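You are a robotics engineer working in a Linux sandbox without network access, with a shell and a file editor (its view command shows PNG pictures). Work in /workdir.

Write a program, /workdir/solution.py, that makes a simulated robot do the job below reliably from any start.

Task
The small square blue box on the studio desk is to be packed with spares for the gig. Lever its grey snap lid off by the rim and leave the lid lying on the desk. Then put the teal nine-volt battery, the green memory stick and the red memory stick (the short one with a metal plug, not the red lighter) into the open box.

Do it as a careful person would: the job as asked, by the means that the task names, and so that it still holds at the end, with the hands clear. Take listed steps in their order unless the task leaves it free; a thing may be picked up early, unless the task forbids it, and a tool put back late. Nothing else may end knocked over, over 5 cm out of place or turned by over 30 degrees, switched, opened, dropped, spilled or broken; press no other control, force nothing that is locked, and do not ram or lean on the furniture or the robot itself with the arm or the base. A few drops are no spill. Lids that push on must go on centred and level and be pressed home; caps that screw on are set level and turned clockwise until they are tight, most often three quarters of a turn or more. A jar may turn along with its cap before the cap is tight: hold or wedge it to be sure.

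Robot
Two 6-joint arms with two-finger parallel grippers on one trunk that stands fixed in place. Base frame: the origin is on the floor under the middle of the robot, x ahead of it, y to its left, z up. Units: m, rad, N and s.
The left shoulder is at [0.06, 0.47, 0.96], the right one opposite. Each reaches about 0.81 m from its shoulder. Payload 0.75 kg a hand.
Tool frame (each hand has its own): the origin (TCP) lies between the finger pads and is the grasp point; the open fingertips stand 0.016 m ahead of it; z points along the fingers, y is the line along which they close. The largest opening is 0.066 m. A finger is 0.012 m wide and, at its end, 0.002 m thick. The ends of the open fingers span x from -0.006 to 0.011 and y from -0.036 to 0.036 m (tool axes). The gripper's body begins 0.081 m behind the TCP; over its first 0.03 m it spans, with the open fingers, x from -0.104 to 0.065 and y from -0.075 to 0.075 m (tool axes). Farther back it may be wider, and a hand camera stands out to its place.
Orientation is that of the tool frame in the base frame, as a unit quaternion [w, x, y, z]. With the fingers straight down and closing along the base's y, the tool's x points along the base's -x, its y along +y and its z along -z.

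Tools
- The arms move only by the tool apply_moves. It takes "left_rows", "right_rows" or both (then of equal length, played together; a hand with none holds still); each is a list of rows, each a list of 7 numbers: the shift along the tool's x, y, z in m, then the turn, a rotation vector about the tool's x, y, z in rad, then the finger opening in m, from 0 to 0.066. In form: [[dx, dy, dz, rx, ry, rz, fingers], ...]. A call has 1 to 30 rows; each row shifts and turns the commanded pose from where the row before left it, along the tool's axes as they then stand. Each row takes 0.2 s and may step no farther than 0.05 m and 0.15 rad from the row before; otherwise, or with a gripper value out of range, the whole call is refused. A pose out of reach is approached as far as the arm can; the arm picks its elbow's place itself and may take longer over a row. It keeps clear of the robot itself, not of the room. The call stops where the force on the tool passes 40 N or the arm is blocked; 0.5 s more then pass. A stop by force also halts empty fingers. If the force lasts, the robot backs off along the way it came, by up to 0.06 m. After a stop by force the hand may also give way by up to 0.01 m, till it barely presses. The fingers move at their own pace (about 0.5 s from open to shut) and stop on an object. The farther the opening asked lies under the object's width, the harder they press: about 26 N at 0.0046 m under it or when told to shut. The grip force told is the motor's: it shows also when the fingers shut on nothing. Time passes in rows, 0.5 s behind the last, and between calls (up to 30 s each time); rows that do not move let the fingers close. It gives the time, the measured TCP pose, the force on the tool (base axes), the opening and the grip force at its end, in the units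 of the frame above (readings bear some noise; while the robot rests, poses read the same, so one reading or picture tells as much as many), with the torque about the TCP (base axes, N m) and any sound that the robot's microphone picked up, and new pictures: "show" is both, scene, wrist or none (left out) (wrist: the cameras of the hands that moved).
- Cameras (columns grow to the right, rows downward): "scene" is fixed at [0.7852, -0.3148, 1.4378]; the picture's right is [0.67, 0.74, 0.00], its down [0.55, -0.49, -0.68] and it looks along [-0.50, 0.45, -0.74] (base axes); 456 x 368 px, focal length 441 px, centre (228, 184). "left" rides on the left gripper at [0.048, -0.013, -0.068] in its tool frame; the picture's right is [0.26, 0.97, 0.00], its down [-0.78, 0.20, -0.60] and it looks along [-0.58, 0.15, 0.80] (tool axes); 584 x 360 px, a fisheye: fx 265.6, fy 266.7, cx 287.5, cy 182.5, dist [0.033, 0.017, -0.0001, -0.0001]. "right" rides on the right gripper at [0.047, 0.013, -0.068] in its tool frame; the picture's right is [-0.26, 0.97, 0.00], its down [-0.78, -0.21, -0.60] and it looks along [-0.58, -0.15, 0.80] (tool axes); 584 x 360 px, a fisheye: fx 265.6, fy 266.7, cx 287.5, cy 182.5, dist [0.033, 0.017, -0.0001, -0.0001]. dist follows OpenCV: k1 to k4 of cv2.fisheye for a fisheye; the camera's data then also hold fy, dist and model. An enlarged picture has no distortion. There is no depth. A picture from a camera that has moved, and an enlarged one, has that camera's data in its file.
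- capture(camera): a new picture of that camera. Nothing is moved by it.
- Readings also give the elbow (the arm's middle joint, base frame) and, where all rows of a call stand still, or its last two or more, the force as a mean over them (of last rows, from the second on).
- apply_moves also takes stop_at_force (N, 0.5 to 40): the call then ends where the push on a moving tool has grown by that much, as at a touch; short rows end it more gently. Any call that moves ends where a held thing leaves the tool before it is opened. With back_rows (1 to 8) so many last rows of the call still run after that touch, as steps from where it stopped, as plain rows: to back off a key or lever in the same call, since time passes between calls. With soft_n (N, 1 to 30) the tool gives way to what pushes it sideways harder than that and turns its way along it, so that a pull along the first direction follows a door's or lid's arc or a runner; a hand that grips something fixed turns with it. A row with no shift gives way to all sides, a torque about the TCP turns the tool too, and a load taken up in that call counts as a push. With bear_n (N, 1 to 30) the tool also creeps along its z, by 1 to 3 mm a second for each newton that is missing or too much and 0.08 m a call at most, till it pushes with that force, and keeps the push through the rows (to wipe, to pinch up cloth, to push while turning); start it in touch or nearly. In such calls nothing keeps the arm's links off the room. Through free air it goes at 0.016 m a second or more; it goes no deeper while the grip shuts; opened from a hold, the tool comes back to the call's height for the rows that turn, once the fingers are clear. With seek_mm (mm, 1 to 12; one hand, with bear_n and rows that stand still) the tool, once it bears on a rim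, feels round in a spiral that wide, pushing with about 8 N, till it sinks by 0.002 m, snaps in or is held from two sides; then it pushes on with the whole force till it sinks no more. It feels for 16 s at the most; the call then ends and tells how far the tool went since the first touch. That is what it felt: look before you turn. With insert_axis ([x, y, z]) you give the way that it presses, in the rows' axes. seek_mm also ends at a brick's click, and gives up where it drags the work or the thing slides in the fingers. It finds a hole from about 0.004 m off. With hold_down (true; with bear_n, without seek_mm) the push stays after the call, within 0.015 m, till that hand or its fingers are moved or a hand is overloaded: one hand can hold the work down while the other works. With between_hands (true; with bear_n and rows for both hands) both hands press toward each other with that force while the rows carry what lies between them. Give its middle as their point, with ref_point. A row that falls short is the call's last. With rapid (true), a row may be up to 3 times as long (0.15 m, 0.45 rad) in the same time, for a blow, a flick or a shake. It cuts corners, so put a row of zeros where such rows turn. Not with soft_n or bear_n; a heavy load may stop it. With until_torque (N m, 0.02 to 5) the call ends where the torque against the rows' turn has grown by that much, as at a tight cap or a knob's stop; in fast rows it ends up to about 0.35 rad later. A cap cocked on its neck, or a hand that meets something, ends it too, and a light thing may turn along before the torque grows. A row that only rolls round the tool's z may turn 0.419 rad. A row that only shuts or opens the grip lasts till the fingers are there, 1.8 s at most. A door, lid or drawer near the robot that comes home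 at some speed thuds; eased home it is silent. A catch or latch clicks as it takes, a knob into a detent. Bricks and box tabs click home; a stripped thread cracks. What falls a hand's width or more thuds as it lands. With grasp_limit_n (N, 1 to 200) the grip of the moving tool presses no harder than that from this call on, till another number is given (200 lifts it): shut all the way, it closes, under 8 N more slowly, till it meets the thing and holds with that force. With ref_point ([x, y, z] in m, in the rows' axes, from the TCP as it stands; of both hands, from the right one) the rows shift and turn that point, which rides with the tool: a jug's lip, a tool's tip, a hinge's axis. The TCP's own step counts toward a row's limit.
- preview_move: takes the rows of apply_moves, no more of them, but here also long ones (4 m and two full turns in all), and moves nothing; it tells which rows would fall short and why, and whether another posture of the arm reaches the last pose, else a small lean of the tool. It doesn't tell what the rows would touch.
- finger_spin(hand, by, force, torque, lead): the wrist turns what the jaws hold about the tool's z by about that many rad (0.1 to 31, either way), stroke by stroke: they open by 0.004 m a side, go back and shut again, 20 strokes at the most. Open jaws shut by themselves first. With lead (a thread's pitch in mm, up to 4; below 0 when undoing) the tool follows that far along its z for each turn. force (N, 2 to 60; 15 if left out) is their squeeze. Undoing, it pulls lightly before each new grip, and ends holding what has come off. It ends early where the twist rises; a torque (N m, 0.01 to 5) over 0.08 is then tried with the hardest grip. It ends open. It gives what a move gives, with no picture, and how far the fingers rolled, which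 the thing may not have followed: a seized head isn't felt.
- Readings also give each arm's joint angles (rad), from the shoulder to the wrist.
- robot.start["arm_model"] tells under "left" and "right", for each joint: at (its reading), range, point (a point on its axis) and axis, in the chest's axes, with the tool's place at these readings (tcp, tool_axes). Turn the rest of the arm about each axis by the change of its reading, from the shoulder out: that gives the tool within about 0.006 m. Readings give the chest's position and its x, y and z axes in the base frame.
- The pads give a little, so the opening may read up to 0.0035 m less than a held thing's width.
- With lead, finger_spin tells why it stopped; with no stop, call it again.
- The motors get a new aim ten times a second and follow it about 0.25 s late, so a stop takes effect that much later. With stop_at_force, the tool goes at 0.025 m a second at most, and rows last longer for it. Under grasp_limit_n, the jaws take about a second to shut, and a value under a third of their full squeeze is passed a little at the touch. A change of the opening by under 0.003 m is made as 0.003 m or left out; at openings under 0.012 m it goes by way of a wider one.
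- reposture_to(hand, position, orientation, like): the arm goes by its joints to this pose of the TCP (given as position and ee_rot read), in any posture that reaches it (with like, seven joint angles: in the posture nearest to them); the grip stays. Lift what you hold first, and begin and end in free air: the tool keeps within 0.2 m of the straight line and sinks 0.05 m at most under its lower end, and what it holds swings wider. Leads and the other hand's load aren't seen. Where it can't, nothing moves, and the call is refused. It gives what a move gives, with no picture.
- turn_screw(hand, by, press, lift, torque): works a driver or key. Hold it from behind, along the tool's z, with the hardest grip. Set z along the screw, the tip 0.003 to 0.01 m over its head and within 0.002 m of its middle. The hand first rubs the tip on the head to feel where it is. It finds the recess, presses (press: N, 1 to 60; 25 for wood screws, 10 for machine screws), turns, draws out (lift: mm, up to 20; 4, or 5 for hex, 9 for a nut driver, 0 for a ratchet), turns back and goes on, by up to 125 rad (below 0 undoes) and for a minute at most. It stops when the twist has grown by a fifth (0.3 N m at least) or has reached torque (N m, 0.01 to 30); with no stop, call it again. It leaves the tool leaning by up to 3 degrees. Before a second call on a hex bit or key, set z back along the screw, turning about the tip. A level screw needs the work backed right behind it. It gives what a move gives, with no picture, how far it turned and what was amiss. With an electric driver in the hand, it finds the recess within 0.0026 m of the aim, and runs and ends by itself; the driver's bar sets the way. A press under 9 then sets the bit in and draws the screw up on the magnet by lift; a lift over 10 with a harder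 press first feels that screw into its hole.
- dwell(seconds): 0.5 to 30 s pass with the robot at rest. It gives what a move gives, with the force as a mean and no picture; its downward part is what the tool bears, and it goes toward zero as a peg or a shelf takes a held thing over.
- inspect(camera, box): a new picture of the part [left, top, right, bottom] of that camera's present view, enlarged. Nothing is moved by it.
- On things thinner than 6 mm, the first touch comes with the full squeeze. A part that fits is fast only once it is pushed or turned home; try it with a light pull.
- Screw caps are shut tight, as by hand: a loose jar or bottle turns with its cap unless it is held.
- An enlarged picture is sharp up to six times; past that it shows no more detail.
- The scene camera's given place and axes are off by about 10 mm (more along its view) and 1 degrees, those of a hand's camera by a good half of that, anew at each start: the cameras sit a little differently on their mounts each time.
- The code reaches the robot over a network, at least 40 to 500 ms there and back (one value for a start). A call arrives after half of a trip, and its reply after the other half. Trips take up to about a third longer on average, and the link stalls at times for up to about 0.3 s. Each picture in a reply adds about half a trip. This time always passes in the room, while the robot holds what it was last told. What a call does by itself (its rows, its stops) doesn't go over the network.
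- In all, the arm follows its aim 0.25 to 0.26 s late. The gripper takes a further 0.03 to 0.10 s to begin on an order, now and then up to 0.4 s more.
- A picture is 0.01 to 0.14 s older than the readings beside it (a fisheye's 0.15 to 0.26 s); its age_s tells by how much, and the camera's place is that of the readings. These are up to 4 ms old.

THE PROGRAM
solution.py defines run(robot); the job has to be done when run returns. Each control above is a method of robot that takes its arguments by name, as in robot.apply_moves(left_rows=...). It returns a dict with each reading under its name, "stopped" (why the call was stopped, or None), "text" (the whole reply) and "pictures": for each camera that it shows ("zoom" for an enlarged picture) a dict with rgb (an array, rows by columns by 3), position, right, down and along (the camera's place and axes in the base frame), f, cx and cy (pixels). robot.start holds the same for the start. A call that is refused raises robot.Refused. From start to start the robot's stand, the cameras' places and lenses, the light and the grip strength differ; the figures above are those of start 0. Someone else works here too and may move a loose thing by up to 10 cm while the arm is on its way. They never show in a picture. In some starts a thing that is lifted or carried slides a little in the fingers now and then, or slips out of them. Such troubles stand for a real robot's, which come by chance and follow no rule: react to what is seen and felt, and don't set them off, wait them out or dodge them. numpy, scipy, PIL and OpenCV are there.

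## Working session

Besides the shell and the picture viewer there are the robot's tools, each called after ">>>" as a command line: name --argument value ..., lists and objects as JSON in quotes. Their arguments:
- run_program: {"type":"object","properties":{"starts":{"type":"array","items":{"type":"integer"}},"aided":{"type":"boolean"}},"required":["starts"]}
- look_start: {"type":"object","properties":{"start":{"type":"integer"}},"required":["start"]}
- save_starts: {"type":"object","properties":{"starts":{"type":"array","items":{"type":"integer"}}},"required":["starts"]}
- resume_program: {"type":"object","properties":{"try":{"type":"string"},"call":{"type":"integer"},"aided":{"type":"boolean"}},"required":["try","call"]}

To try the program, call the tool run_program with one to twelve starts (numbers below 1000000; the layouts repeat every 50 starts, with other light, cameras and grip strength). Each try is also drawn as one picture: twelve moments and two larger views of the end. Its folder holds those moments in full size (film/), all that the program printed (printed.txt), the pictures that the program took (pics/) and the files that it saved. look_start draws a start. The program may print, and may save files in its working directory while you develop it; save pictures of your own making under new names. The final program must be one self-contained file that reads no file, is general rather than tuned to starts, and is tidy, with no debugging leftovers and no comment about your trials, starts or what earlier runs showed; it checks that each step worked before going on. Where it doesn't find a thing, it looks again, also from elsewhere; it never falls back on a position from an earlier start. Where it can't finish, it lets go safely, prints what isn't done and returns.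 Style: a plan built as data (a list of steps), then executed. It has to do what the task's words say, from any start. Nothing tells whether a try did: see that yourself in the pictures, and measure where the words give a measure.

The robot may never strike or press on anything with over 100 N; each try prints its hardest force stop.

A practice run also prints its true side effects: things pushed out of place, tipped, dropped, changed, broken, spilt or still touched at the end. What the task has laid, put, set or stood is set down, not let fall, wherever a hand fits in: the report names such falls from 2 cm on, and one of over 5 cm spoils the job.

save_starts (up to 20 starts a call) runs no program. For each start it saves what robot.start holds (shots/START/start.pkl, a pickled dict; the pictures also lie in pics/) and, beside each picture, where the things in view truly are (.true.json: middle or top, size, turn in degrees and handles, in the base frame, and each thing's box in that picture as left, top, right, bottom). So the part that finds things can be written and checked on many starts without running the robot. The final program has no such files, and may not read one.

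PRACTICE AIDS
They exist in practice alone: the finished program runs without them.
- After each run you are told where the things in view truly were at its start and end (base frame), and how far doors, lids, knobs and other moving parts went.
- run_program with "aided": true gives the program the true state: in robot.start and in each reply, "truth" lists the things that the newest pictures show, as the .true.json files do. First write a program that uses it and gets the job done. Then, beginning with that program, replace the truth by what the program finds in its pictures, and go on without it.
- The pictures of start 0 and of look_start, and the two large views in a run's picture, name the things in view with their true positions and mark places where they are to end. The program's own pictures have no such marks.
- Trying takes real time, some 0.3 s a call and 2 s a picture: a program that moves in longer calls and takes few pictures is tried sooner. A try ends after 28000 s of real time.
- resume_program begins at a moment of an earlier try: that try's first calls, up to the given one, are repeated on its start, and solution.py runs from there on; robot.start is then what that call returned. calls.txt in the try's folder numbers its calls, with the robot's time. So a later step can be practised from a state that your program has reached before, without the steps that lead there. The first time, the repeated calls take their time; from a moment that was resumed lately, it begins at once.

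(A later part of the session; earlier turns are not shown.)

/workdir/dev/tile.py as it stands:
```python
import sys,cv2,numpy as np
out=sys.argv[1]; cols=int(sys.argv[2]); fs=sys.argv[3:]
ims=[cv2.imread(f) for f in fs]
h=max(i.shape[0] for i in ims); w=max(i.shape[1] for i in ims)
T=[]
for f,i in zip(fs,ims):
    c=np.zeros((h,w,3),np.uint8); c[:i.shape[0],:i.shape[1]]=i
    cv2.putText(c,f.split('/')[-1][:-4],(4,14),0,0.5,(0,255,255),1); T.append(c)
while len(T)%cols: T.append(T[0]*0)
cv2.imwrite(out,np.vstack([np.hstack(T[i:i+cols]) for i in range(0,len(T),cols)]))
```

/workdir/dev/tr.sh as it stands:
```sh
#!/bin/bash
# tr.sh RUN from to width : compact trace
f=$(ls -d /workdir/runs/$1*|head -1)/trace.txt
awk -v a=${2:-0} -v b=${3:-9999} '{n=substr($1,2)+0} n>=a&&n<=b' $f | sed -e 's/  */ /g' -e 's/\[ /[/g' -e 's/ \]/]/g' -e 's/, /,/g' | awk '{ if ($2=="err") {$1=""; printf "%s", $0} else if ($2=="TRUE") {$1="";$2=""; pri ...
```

```bash
cd /workdir; dev/tr.sh 041_start0 32 200 190 | grep -v -e wide -e "BOX near" | head -170; cat runs/041_start0/printed.txt
```

```text
  T  lid [491,210,780] y-92 t35
[32] l 503,222,804 lag -1,-2,4 w30.1 f0
  T  lid [490,214,771] y-89 t17
[33] l 503,218,788 lag -1,-1,5 w45.0 f0 err -0,-2,0
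  T  lid [490,217,767] y-88 t10
[34] l 504,237,787 lag -3,-5,-9 w45.0 f0 err 1,-3,0
  T  lid [489,237,776] y-88 t27
[35] l 502,265,812 lag -2,-3,-10 w45.3 f0 err 0,-0,-1
[35] == check_lid
[35] == survey left
[36] r 300,-303,984 lag -0,0,-2 w18.0 f0 err -0,-3,1
  T  lid [491,274,798] y71 t116
[37] l 503,265,863 lag 0,-3,-10 w45.3 f0 err 1,0,-1
  T  lid [463,212,761] y84 t180
[38] l 403,118,952 lag -1,3,4 w60.1 f0 err 1,1,2
 v040_023 LID near e0.39 c0.95 s0.74 at 527,221,747 yaw-4 lean4 d 26,31,-9
[40] == recover
[40] == survey left
[41] l 412,119,951 lag -4,0,4 w60.1 f0 err -0,-1,1
[42] == check_lid
[42] == survey left
[43] l 414,123,953 lag -0,-1,-9 w60.1 f0 err 1,2,3
 v045_031 LID near e0.89 c0.94 s1.00 at 471,229,734 yaw-3 lean3 d 2,3,5
[45] == pass_over battery
[45] == survey left
[46] l 415,121,952 lag -2,1,3 w60.1 f0 err 0,0,1
[47] == pick right battery Grip(angle=0,pitch=66)
[48] l 300,300,982 lag 1,-2,-1 w60.1 f0 err 0,-0,0
[49] r 500,-146,896 lag -4,-4,6 w48.0 f0 err -3,-2,4
 v049_035 BATTERY near e0.97 c0.98 s1.00 at 539,-140,780 yaw1 lean3 d -13,0,12
  T  battery [474,-120,792] y-92 t0
[50] r 509,-140,859 lag -3,-3,5 w48.0 f0 err -1,-1,1
 v050_036 BATTERY near e0.32 c0.32 s1.00 at 514,-121,782 yaw-2 lean4 d -24,19,1
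[50] == recover
[51] r 510,-138,873 lag -4,-3,-20 w48.0 f0 err 1,2,1
[51] == pass_over battery
[51] == survey left
[52] r 300,-301,982 lag 2,2,-4 w48.0 f0 err -0,-1,-0
[53] l 415,122,949 lag -2,3,2 w60.1 f0 err -1,2,0
[54] == pick right battery Grip(angle=0,pitch=68)
[55] l 300,304,985 lag 2,0,1 w60.1 f0 err 0,4,2
[56] r 462,-128,856 lag -2,-5,0 w48.0 f0 err -3,-5,-3
 v056_042 BATTERY near e0.69 c0.99 s1.00 at 503,-118,740 yaw-1 lean6 d -6,6,6
[57] r 477,-119,818 lag -3,-2,3 w48.0 f0 err -1,-1,0
 v057_043 BATTERY near e0.56 c0.97 s1.00 at 512,-121,740 yaw-1 lean2 d 7,-3,0
  T  stick [477,-79,787] y-88 t0
[58] r 496,-113,803 lag -4,8,17 w48.4 f1 err -1,8,14
 v058_046 BATTERY near e0.47 c0.99 s1.00 at 518,-126,741 yaw-0 lean1 d 6,-6,1
[58] == recover
[59] r 497,-119,859 lag -2,-9,-36 w48.0 f0 err 1,-6,-14
[60] r 498,-119,866 lag -1,-7,-31 w48.0 f0 err 1,-1,-7
[60] == pass_over battery
[60] == survey left
[61] r 298,-308,967 lag 1,-5,-19 w48.0 f0 err -3,-8,-16
[62] l 417,116,951 lag 0,3,4 w60.1 f0 err 1,-1,2
[63] == pick right battery Grip(angle=180,pitch=68)
[64] l 302,301,986 lag 2,-1,0 w60.1 f0 err 2,1,2
[65] r 494,-184,849 lag -2,-6,-12 w39.1 f0 err -0,-6,-13
 v065_052 BATTERY_ON_EDGE near e0.27 c0.36 s1.00 at 488,-102,731 yaw-96 lean0 d -6,32,2
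[65] == recover
[66] r 494,-188,860 lag -3,-6,-33 w39.1 f0 err -0,-4,-14
[67] r 496,-191,864 lag -1,-6,-31 w39.1 f0 err 2,-3,-10
[68] r 498,-194,866 lag -1,-6,-30 w39.1 f0 err 2,-3,-8
[68] == pass_over battery
[68] == survey left
[69] r 500,-197,866 lag -1,-6,-29 w39.1 f0 err 2,-3,-8
[70] r 501,-201,866 lag -2,-6,-30 w39.1 f0 err 1,-4,-9
[71] r 503,-204,866 lag -1,-6,-29 w39.1 f0 err 2,-3,-8
[72] r 301,-309,968 lag 4,-6,-19 w39.1 f0 err 1,-9,-16
[73] l 413,118,952 lag -2,3,3 w60.1 f0 err -1,0,1
[74] == pick right battery Grip(angle=180,pitch=68)
[75] l 302,301,985 lag 2,-2,-0 w60.1 f0 err 2,1,1
[76] r 484,-139,860 lag -0,-7,-11 w48.0 f0 err 1,-7,-12
 v076_058 BATTERY near e0.66 c0.80 s1.00 at 461,-95,747 yaw-90 lean8 d -22,-8,-1
[76] == recover
[77] r 484,-142,864 lag -2,-7,-29 w48.0 f0 err 1,-3,-10
[78] r 487,-145,868 lag -0,-6,-28 w48.0 f0 err 3,-3,-6
[78] == pass_over battery
[78] == survey left
[79] r 300,-307,968 lag 3,-4,-19 w48.0 f0 err 0,-7,-16
[80] l 412,118,951 lag -1,2,3 w60.1 f0 err 0,-0,1
[81] == pick right battery Grip(angle=0,pitch=66)
[82] l 301,299,984 lag 2,-3,-2 w60.1 f0 err 1,-1,-1
[83] r 422,-129,883 lag -2,-12,-15 w48.0 f0 err -2,-10,-15
 v083_064 BATTERY near e0.96 c0.97 s1.00 at 484,-118,782 yaw-1 lean4 d 11,2,7
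[84] r 454,-124,847 lag -1,-7,-10 w48.0 f0 err -1,-7,-12
 v084_065 BATTERY near e0.93 c0.95 s1.00 at 481,-117,782 yaw-0 lean3 d -2,1,0
[85] r 465,-125,817 lag -1,-8,-11 w48.0 f0 err -0,-8,-13
 v085_066 BATTERY near e0.90 c0.89 s1.00 at 480,-117,781 yaw-1 lean3 d -1,0,-1
[86] r 475,-120,802 lag -1,-3,0 w48.7 f2
[87] r 476,-119,803 lag 3,-4,4 w49.0 f2 err 1,-2,-1
 v088_067 BATTERY near e0.96 c0.89 s1.00 at 479,-117,782 yaw-1 lean3 d -0,-0,1
  T  battery [475,-125,792] y-92 t2
[89] r 479,-121,802 lag 6,-6,3 w25.1 f26
  T  battery [475,-126,804] y-92 t2
[90] r 479,-123,814 lag -2,-8,-32 w25.1 f27 err -0,-1,-13
  T  battery [477,-128,808] y-92 t2
[91] r 481,-124,818 lag -0,-9,-31 w25.1 f26 err 2,-1,-9
  T  battery [479,-129,809] y-91 t3
[92] r 483,-125,818 lag -1,-8,-31 w25.1 f26 err 2,-1,-9
  T  battery [408,26,805] y-81 t2
[93] r 412,29,813 lag 3,-9,-12 w25.1 f26 err -1,-6,-13
 v093_068 BATTERY hand e0.84 c0.92 s0.86 at 413,27,792 yaw8 lean2 d -2,-2,-0
  T  battery [409,27,762] y-81 t2
[94] r 414,30,771 lag 3,-9,-11 w25.1 f26 err -1,-7,-16
  T  battery [413,31,759] y-81 t2
[95] r 417,34,768 lag 6,-5,3 w25.1 f26
  T  battery [413,32,759] y-81 t2
[96] r 417,35,768 lag 7,-4,5 w25.1 f26
[97] r 417,35,768 lag 7,-3,5 w25.1 f26 err 2,-2,1
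[97] == let_go right
  T  battery [413,32,758] y-81 t0
[98] r 417,38,768 lag 6,-1,6 w33.8 f2
  T  battery [413,31,758] y-80 t0
[99] r 414,34,825 lag -2,-11,-37 w32.9 f0 err -3,-3,-10
[100] r 412,31,825 lag -1,-11,-35 w32.9 f0 err -2,-4,-10
[101] r 410,28,825 lag -1,-10,-35 w32.9 f0 err -2,-3,-10
[101] == pick left battery Grip(angle=0,pitch=82)
[102] r 407,25,864 lag -1,-9,-36 w32.9 f0 err -3,-3,-12
[103] r 405,22,866 lag -0,-9,-34 w32.9 f0 err -2,-3,-9
[104] r 403,20,866 lag 0,-9,-33 w32.9 f0 err -2,-3,-9
[105] r 299,-307,970 lag 4,-5,-19 w32.9 f0 err -1,-7,-16
[106] l 404,34,880 lag -0,1,4 w48.0 f0 err 1,0,2
 v106_069 BATTERY near e1.00 c0.97 s1.00 at 413,39,747 yaw12 lean2 d -4,3,0
[107] l 406,38,830 lag 1,-3,9 w48.0 f0 err 0,0,1
 v107_070 BATTERY near e0.99 c0.92 s1.00 at 415,42,747 yaw12 lean2 d 2,2,0
[108] l 412,40,796 lag 0,-4,7 w48.0 f0 err -0,-1,-1
 v108_071 BATTERY near e0.92 c0.90 s1.00 at 417,41,747 yaw13 lean2 d 2,-0,-0
[109] l 419,40,772 lag -2,0,4 w48.0 f0 err 1,-1,2
 v110_072 BATTERY near e0.84 c0.86 s1.00 at 417,41,750 yaw14 lean5 d -0,-0,2
  T  battery [414,30,759] y-80 t0
[111] l 421,40,772 lag -1,-0,4 w25.1 f26
  T  battery [417,30,816] y-80 t1
[112] l 423,38,828 lag -3,6,-21 w25.1 f26 err 2,-1,1
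[112] == lower_into_box left battery
  T  battery [491,90,850] y-178 t4
[113] l 494,94,864 lag -2,0,2 w25.1 f25 err -0,0,0
 v113_073 BATTERY hand e0.96 c0.83 s0.90 at 494,95,842 yaw-85 lean4 d 0,1,-0
  T  battery [490,77,824] y-90 t3
[114] l 495,84,837 lag 0,2,3 w25.1 f26 err 2,0,1
 v114_075 BATTERY hand e0.93 c0.81 s0.90 at 493,84,815 yaw3 lean5 d -0,-0,0
  T  battery [490,79,810] y-178 t4
[115] l 493,82,825 lag -3,-0,2 w25.1 f26 err -1,0,-1
  T  battery [490,81,768] y-178 t4
[116] l 494,84,783 lag 1,-2,6 w25.1 f26
  T  battery [492,79,773] y-179 t4
[117] l 495,82,787 lag -6,6,-22 w25.1 f26 err 1,0,2
[117] == let_go left
  T  battery [494,78,762] y-180 t0
[118] l 496,82,790 lag -5,6,-20 w32.9 f0
[119] l 496,80,842 lag -5,4,-23 w32.9 f0 err -0,-2,4
[119] == look_into_box left battery
[120] l 496,80,870 lag -5,3,-23 w32.9 f0 err 0,-0,2
[121] l 481,95,852 lag -3,2,-16 w62.0 f0 err -2,1,2
 v121_078 BATTERY inbox e0.86 c0.27 s1.00 at 500,86,752 yaw-88 lean4 d 6,0,-0
 v121_079 BATTERY_ON_EDGE inbox e0.72 c0.31 s1.00 at 505,85,742 yaw91 lean4 d 11,-1,-10
[121] == pass_over green memory stick
[121] == survey left
[122] l 483,92,870 lag -3,2,-24 w62.0 f0 err 2,-2,1
[123] l 416,117,957 lag 2,-0,-13 w58.9 f0 err 2,1,2
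[124] == pick right green memory stick Grip(angle=0,pitch=52)
[125] l 300,304,987 lag 2,-0,-3 w58.9 f0 err -0,4,0
[126] r 520,-82,852 lag 1,-10,-11 w40.0 f0 err 1,-8,-11
 v126_083 GREEN_STICK near e0.77 c0.93 s1.00 at 577,-63,784 yaw1 lean4 d -17,8,27
[127] r 532,-69,839 lag 1,-8,-10 w40.0 f0 err -1,-5,-12
 v127_084 GREEN_STICK near e0.87 c0.91 s1.00 at 572,-65,783 yaw1 lean2 d -5,-2,-1
[128] r 547,-74,813 lag -0,-7,-10 w40.0 f0 err 0,-8,-12
 v128_085 GREEN_STICK near e0.82 c0.91 s1.00 at 574,-65,783 yaw1 lean3 d 2,1,-1
[129] r 566,-65,804 lag -0,1,4 w40.3 f0 err 0,0,2
lever the lid off and lay it on the desk: the lid is not lying on the desk
put the battery into the box: the battery has moved
put the battery into the box: the battery has moved
put the battery into the box: the battery has moved
put the battery into the box: the battery has moved
put the green memory stick into the box: stopped in row 1 (right hand): the force on the tool passed its limit at 40 N (the readings are from after the stop); the commanded pose is now the measured one
put the green memory stick into the box: the green memory stick is not where it was
put the green memory stick into the box: the green memory stick is nowhere in sight
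put the green memory stick into the box: the green memory stick is nowhere in sight
put the green memory stick into the box: the green memory stick is nowhere in sight
Not done: put the green memory stick into the box; put the red memory stick into the box
```

```bash
cd /workdir; dev/tr.sh 041_start0 129 150 190 | grep -v -e "BOX near" | head -50;  dev/tr.sh 041_start0 50 56 190 | grep wide; cd runs/041_start0; python3 ../../dev/tile.py ../../viz/t.png 2 v050_037*.jpg v056_042*.jpg v057_043*.jpg v058_046*.jpg
```

```text
[129] r 566,-65,804 lag -0,1,4 w40.3 f0 err 0,0,2
 v130_086 GREEN_STICK near e0.77 c0.86 s1.00 at 575,-66,782 yaw4 lean4 d 2,-1,-1
[131] HEARD None stopped in row 1 (right hand): the force on the tool passed its limit at 40 N (the readings are from after the stop); the commanded pose is now the measured one
  T  stick [567,-74,787] y-89 t0
[131] STOP stopped in row 1 (right hand): the force on the tool passed its limit at 40 N (the readings are from after the stop); the commanded pose is now the measured one
[131] r 568,-68,804 lag 0,0,0 w23.2 f0
[131] == recover
  T  stick [568,-72,864] y-89 t2
[132] r 569,-66,881 lag -2,-2,-22 w17.0 f26 err 2,2,4
[132] == pass_over green memory stick
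[132] == survey left
  T  stick [287,-300,979] y-89 t37 | lid [463,212,761] y84 t180
[133] r 300,-302,988 lag 1,1,-2 w17.0 f26 err -0,-3,1
  T  stick [286,-300,979] y-89 t37
[134] l 418,123,949 lag 1,3,-2 w58.9 f0 err 1,1,-4
[135] == pick right green memory stick Grip(angle=0,pitch=56)
  T  stick [285,-300,979] y-89 t37
[136] l 302,299,985 lag 3,-3,-3 w58.9 f0 err 2,-1,-2
[137] HEARD thud None
  T  stick [213,-266,4] y-16 t180
[137] r 506,-71,899 lag -1,-2,8 w40.0 f0 err -1,-1,7
 v137_090 GREEN_STICK near e0.00 c0.01 s1.00 at 557,-65,780 yaw4 lean0 d -18,1,-2
 v137_091 GREEN_STICK wide e0.34 c0.13 s0.24 at 544,-424,765 yaw38 lean0 d -69,-730,-3
[137] == recover
[139] r 304,-299,986 lag 6,3,-2 w40.0 f0 err 4,1,-1
[140] l 440,87,950 lag -1,3,-2 w49.9 f0 err -1,1,-4
 v140_093 GREEN_STICK wide e0.49 c0.46 s0.13 at 436,-44,732 yaw8 lean0 d 96,-427,-35
[141] l 300,300,987 lag 2,-2,-1 w49.9 f0 err -0,0,-0
[142] r 397,-86,956 lag -2,-1,4 w49.9 f0 err -4,-0,2
 v142_094 GREEN_STICK wide e0.47 c0.45 s0.27 at 676,481,748 yaw-108 lean0 d 280,266,-19
[143] r 376,-132,954 lag -2,2,-8 w49.9 f0 err -4,-3,1
 v143_095 GREEN_STICK wide e0.56 c0.44 s0.23 at 684,439,762 yaw-86 lean0 d 316,280,-5
[144] r 298,-302,987 lag 1,0,-3 w49.9 f0 err -2,-2,-0
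[145] l 381,132,951 lag -0,4,-0 w49.9 f0 err 1,2,-3
 v145_096 GREEN_STICK wide e0.39 c0.49 s0.14 at 404,-199,755 yaw4 lean0 d 1,-8,-12
[146] l 301,301,986 lag 2,-2,-2 w49.9 f0 err 1,1,-1
[147] r 299,-133,958 lag -1,-5,5 w49.9 f0 err -1,-3,4
 v147_097 GREEN_STICK wide e0.63 c0.44 s0.24 at 653,508,740 yaw-95 lean0 d 327,307,-28
[148] r 296,-303,987 lag -1,0,-1 w49.9 f0 err -5,-3,-0
[149] l 297,132,952 lag -3,4,0 w49.9 f0 err -3,2,-2
 v149_098 GREEN_STICK wide e0.58 c0.49 s0.21 at 369,-245,751 yaw93 lean0 d 50,-61,-16
[150] l 302,299,986 lag 2,-2,-2 w49.9 f0 err 2,-1,-1
 v050_037 BATTERY wide e0.77 c0.96 s0.79 at 509,-124,733 yaw-1 lean1 d 15,-3,-29
 v050_038 BATTERY_ON_EDGE wide e0.38 c0.92 s0.80 at 509,-119,726 yaw-152 lean1 d 22,2,-37
```

View /workdir/viz/t.png

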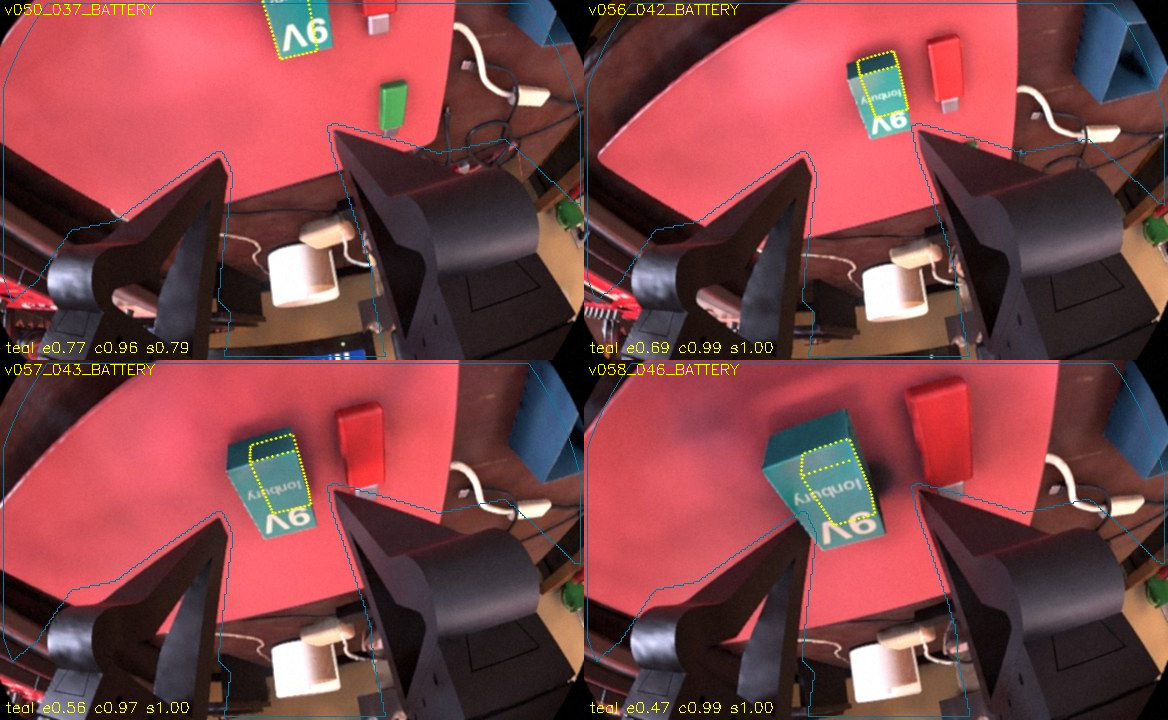

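```bash
cd /workdir; dev/tr.sh 041_start3 32 400 150 | grep -e " v[0-9]" -e "==" | grep -v -e "survey" -e let_go | cut -c1-110 | head -120
```

```text
[32] == check_lid
 v035_020 OPEN_BOX near e0.84 c0.92 s1.00 at 443,130,748 yaw-1 lean2 d -3,1,-1
 v036_021 OPEN_BOX near e0.91 c0.98 s1.00 at 432,112,753 yaw2 lean1 d -6,-11,5
 v037_023 LID near e0.87 c1.00 s0.96 at 455,253,747 yaw-4 lean1 d 18,21,-0
[37] == pass_over battery
 v038_024 OPEN_BOX near e0.86 c0.96 s1.00 at 439,123,748 yaw-0 lean0 d -0,-1,-0
 v039_025 OPEN_BOX near e0.74 c0.98 s1.00 at 433,114,755 yaw1 lean2 d -6,-9,7
[39] == pick right battery Grip(angle=180,pitch=64)
 v041_027 BATTERY near e1.00 c0.99 s1.00 at 485,-88,780 yaw177 lean2 d 4,16,9
 v042_028 BATTERY near e1.00 c0.98 s1.00 at 484,-89,779 yaw177 lean3 d -1,-1,-1
 v043_029 BATTERY near e0.33 c0.56 s0.89 at 505,-117,777 yaw171 lean2 d 21,-28,-2
 v043_030 BATTERY wide e1.00 c0.98 s0.84 at 528,-124,779 yaw-2 lean3 d -8,11,11
 v043_031 BATTERY_ON_EDGE wide e0.61 c0.97 s1.00 at 545,-126,764 yaw-2 lean6 d 9,2,-5
[43] == recover
[44] == pass_over battery
 v046_032 OPEN_BOX near e0.82 c0.93 s1.00 at 448,127,750 yaw-1 lean3 d 8,5,2
 v047_033 OPEN_BOX near e0.72 c0.99 s1.00 at 433,114,756 yaw1 lean2 d -7,-9,8
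[47] == pick right battery Grip(angle=0,pitch=64)
 v049_035 BATTERY near e1.00 c0.99 s1.00 at 528,-118,780 yaw-2 lean2 d 0,6,1
 v050_036 BATTERY near e1.00 c0.98 s1.00 at 528,-120,780 yaw-2 lean3 d 0,-1,-0
 v051_037 BATTERY near e1.00 c0.97 s1.00 at 526,-120,781 yaw-2 lean2 d -1,-0,1
 v053_038 BATTERY near e0.86 c0.95 s1.00 at 525,-120,782 yaw-2 lean2 d -1,0,1
 v056_039 BATTERY hand e0.90 c0.90 s0.92 at 360,71,812 yaw10 lean1 d -2,-0,1
[60] == pick left battery Grip(angle=0,pitch=88)
 v063_040 BATTERY near e1.00 c0.98 s1.00 at 373,71,743 yaw9 lean13 d 10,1,-4
 v064_041 BATTERY near e0.98 c0.92 s1.00 at 365,71,750 yaw10 lean2 d -6,-1,7
 v065_042 BATTERY near e0.99 c0.88 s1.00 at 364,71,749 yaw10 lean2 d -1,-1,-1
 v068_043 BATTERY near e0.98 c0.88 s1.00 at 364,70,750 yaw10 lean2 d 0,-1,1
[70] == lower_into_box left battery
 v071_044 BATTERY hand e0.93 c0.83 s0.99 at 443,119,840 yaw-0 lean2 d 1,1,-0
 v071_045 OPEN_BOX near e0.97 c0.74 s0.35 at 444,131,750 yaw-1 lean4 d 4,8,3
 v072_046 BATTERY hand e0.94 c0.84 s0.97 at 446,119,816 yaw-2 lean2 d -0,-1,0
 v072_047 OPEN_BOX near e0.96 c0.75 s0.43 at 443,123,749 yaw-1 lean0 d -1,1,-1
[80] == look_into_box left battery
 v082_048 OPEN_BOX near e0.80 c0.86 s1.00 at 442,116,747 yaw-2 lean4 d -1,-7,-2
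 v082_049 BATTERY inbox e0.95 c0.69 s1.00 at 453,121,746 yaw-179 lean15 d 7,-2,-4
 v082_050 BATTERY_ON_EDGE inbox e0.71 c0.81 s0.89 at 438,128,757 yaw-3 lean9 d -8,5,7
[82] == pass_over green memory stick
 v084_051 OPEN_BOX near e0.82 c0.86 s1.00 at 452,128,751 yaw-1 lean1 d 6,5,4
 v085_052 OPEN_BOX near e0.87 c0.94 s1.00 at 432,111,752 yaw2 lean1 d -19,-14,2
[85] == pick right green memory stick Grip(angle=0,pitch=58)
 v087_054 GREEN_STICK near e0.90 c0.93 s1.00 at 519,-18,781 yaw-3 lean0 d -4,16,15
 v088_055 GREEN_STICK near e0.89 c0.92 s1.00 at 521,-19,779 yaw-3 lean2 d 1,-1,-2
 v089_056 GREEN_STICK near e0.91 c0.90 s1.00 at 521,-19,780 yaw-3 lean2 d 0,-0,1
 v093_057 GREEN_STICK near e0.82 c0.88 s1.00 at 520,-19,781 yaw-2 lean1 d -1,-0,1
 v096_058 GREEN_STICK hand e0.56 c0.93 s0.95 at 372,69,800 yaw20 lean5 d -1,0,4
[100] == pick left green memory stick Grip(angle=0,pitch=88)
 v103_059 GREEN_STICK near e0.98 c0.96 s1.00 at 379,74,746 yaw19 lean1 d 5,1,-6
 v104_060 GREEN_STICK near e0.98 c0.96 s1.00 at 375,74,747 yaw19 lean1 d -3,-0,1
 v105_061 GREEN_STICK near e0.96 c0.96 s1.00 at 374,72,748 yaw19 lean0 d -1,-2,1
 v107_062 GREEN_STICK near e0.87 c0.96 s1.00 at 374,71,750 yaw19 lean1 d -0,-1,1
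[109] == lower_into_box left green memory stick
 v110_063 GREEN_STICK hand e0.89 c0.86 s0.99 at 452,119,843 yaw-52 lean2 d 1,-1,-1
 v110_064 OPEN_BOX near e0.91 c0.73 s0.67 at 443,128,748 yaw-1 lean6 d -7,3,-2
 v111_065 GREEN_STICK hand e0.89 c0.90 s0.99 at 443,112,807 yaw-42 lean2 d 0,0,-0
 v111_066 OPEN_BOX near e0.92 c0.80 s0.53 at 441,118,749 yaw-1 lean5 d 1,0,0
[118] == look_into_box left green memory stick
 v120_067 OPEN_BOX near e0.93 c0.71 s1.00 at 441,125,748 yaw-1 lean1 d -2,1,-1
 v120_068 GREEN_STICK inbox e0.80 c0.95 s1.00 at 443,121,764 yaw-42 lean6 d 2,-2,-6
[120] == pass_over red memory stick
 v122_069 OPEN_BOX near e0.85 c0.83 s0.95 at 446,120,751 yaw-0 lean1 d 5,-3,3
 v123_070 OPEN_BOX near e0.83 c0.84 s1.00 at 432,111,753 yaw2 lean2 d -17,-9,0
[123] == pick right red memory stick Grip(angle=0,pitch=68)
 v125_072 RED_STICK near e0.74 c0.48 s1.00 at 438,-28,769 yaw-3 lean6 d 12,8,-7
 v125_073 RED_STICK wide e0.67 c0.24 s0.58 at 355,-69,756 yaw90 lean0 d -209,45,-16
 v126_074 RED_STICK near e0.80 c0.80 s1.00 at 434,-31,774 yaw-4 lean5 d -4,-3,5
 v127_075 RED_STICK near e0.88 c0.88 s1.00 at 430,-28,780 yaw-3 lean2 d -3,3,6
 v129_076 RED_STICK near e0.80 c0.87 s1.00 at 430,-30,780 yaw-3 lean2 d -1,-2,-0
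 v132_077 RED_STICK hand e0.75 c0.83 s1.00 at 367,66,816 yaw18 lean3 d -2,-1,3
[138] == pick left red memory stick Grip(angle=0,pitch=88)
 v141_078 RED_STICK near e1.00 c0.80 s1.00 at 378,71,747 yaw20 lean2 d 6,2,-10
 v142_079 RED_STICK near e1.00 c0.96 s1.00 at 375,72,748 yaw20 lean2 d -3,0,1
 v143_080 RED_STICK near e0.87 c0.96 s1.00 at 376,71,747 yaw19 lean1 d 0,-1,-0
 v145_081 RED_STICK near e0.91 c0.94 s1.00 at 373,69,749 yaw20 lean1 d -2,-1,2
[147] == lower_into_box left red memory stick
 v148_082 RED_STICK hand e0.92 c0.87 s0.99 at 454,114,848 yaw-41 lean4 d 0,-0,-0
 v148_083 OPEN_BOX near e0.98 c0.50 s0.69 at 444,127,750 yaw-1 lean1 d -5,7,-2
 v148_084 SHUT_BOX wide e0.56 c0.94 s0.87 at 457,200,715 yaw-1 lean0 d 5,6,-37
 v148_085 OPEN_BOX wide e0.85 c0.45 s0.69 at 444,127,745 yaw-1 lean3 d -1,10,-7
[148] == recover
[152] == look_into_box left red memory stick
 v153_086 SHUT_BOX near e0.45 c0.05 s0.95 at 441,185,709 yaw-5 lean1 d -16,-14,-5
 v153_087 SHUT_BOX wide e0.69 c0.36 s0.40 at 447,68,665 yaw-1 lean4 d 23,-175,-49
 v153_088 OPEN_BOX wide e0.80 c0.82 s0.40 at 437,126,747 yaw-0 lean2 d 6,23,33
[153] == recover
[154] == look_into_box left red memory stick
 v155_089 OPEN_BOX near e0.94 c0.72 s1.00 at 438,122,748 yaw-1 lean2 d 3,-2,-1
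 v155_090 RED_STICK inbox e0.87 c0.01 s0.98 at 434,129,767 yaw138 lean2 d -9,8,-11
 v156_091 RED_STICK wide e0.64 c0.32 s1.00 at 561,-32,732 yaw95 lean3 d -17,-30,-37
 v158_092 RED_STICK wide e1.00 c0.81 s0.67 at 381,68,736 yaw21 lean0 d 13,-7,-33
[158] == pick left red memory stick Grip(angle=0,pitch=88)
 v159_093 RED_STICK near e1.00 c0.89 s1.00 at 378,69,745 yaw20 lean1 d -3,1,9
 v160_094 RED_STICK near e1.00 c0.95 s1.00 at 376,70,746 yaw20 lean3 d -2,0,1
 v161_095 RED_STICK near e0.98 c0.95 s1.00 at 375,69,749 yaw20 lean1 d -1,-0,3
 v165_096 RED_STICK near e0.88 c0.93 s1.00 at 374,70,749 yaw20 lean2 d -0,0,0
[167] == lower_into_box left red memory stick
 v168_097 RED_STICK hand e0.89 c0.85 s0.98 at 449,114,849 yaw-52 lean4 d -0,-0,-0
 v168_098 OPEN_BOX near e0.93 c0.53 s0.67 at 443,123,750 yaw-1 lean1 d 1,2,1
 v168_099 SHUT_BOX wide e0.63 c0.60 s0.88 at 449,166,711 yaw-3 lean1 d -66,35,-37
 v168_100 OPEN_BOX wide e0.93 c0.53 s0.67 at 443,123,750 yaw-1 lean1 d -2,-1,1
 v169_101 RED_STICK hand e0.92 c0.91 s0.98 at 445,120,810 yaw-42 lean4 d 0,0,-0
 v169_102 OPEN_BOX near e0.95 c0.76 s0.53 at 441,123,748 yaw-1 lean1 d -0,-1,-2
[173] == look_into_box left red memory stick
 v175_103 OPEN_BOX near e0.92 c0.71 s1.00 at 441,126,748 yaw-1 lean1 d -2,2,-1
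 v175_104 RED_STICK inbox e0.94 c0.85 s1.00 at 444,124,775 yaw-41 lean3 d 4,0,-2
```

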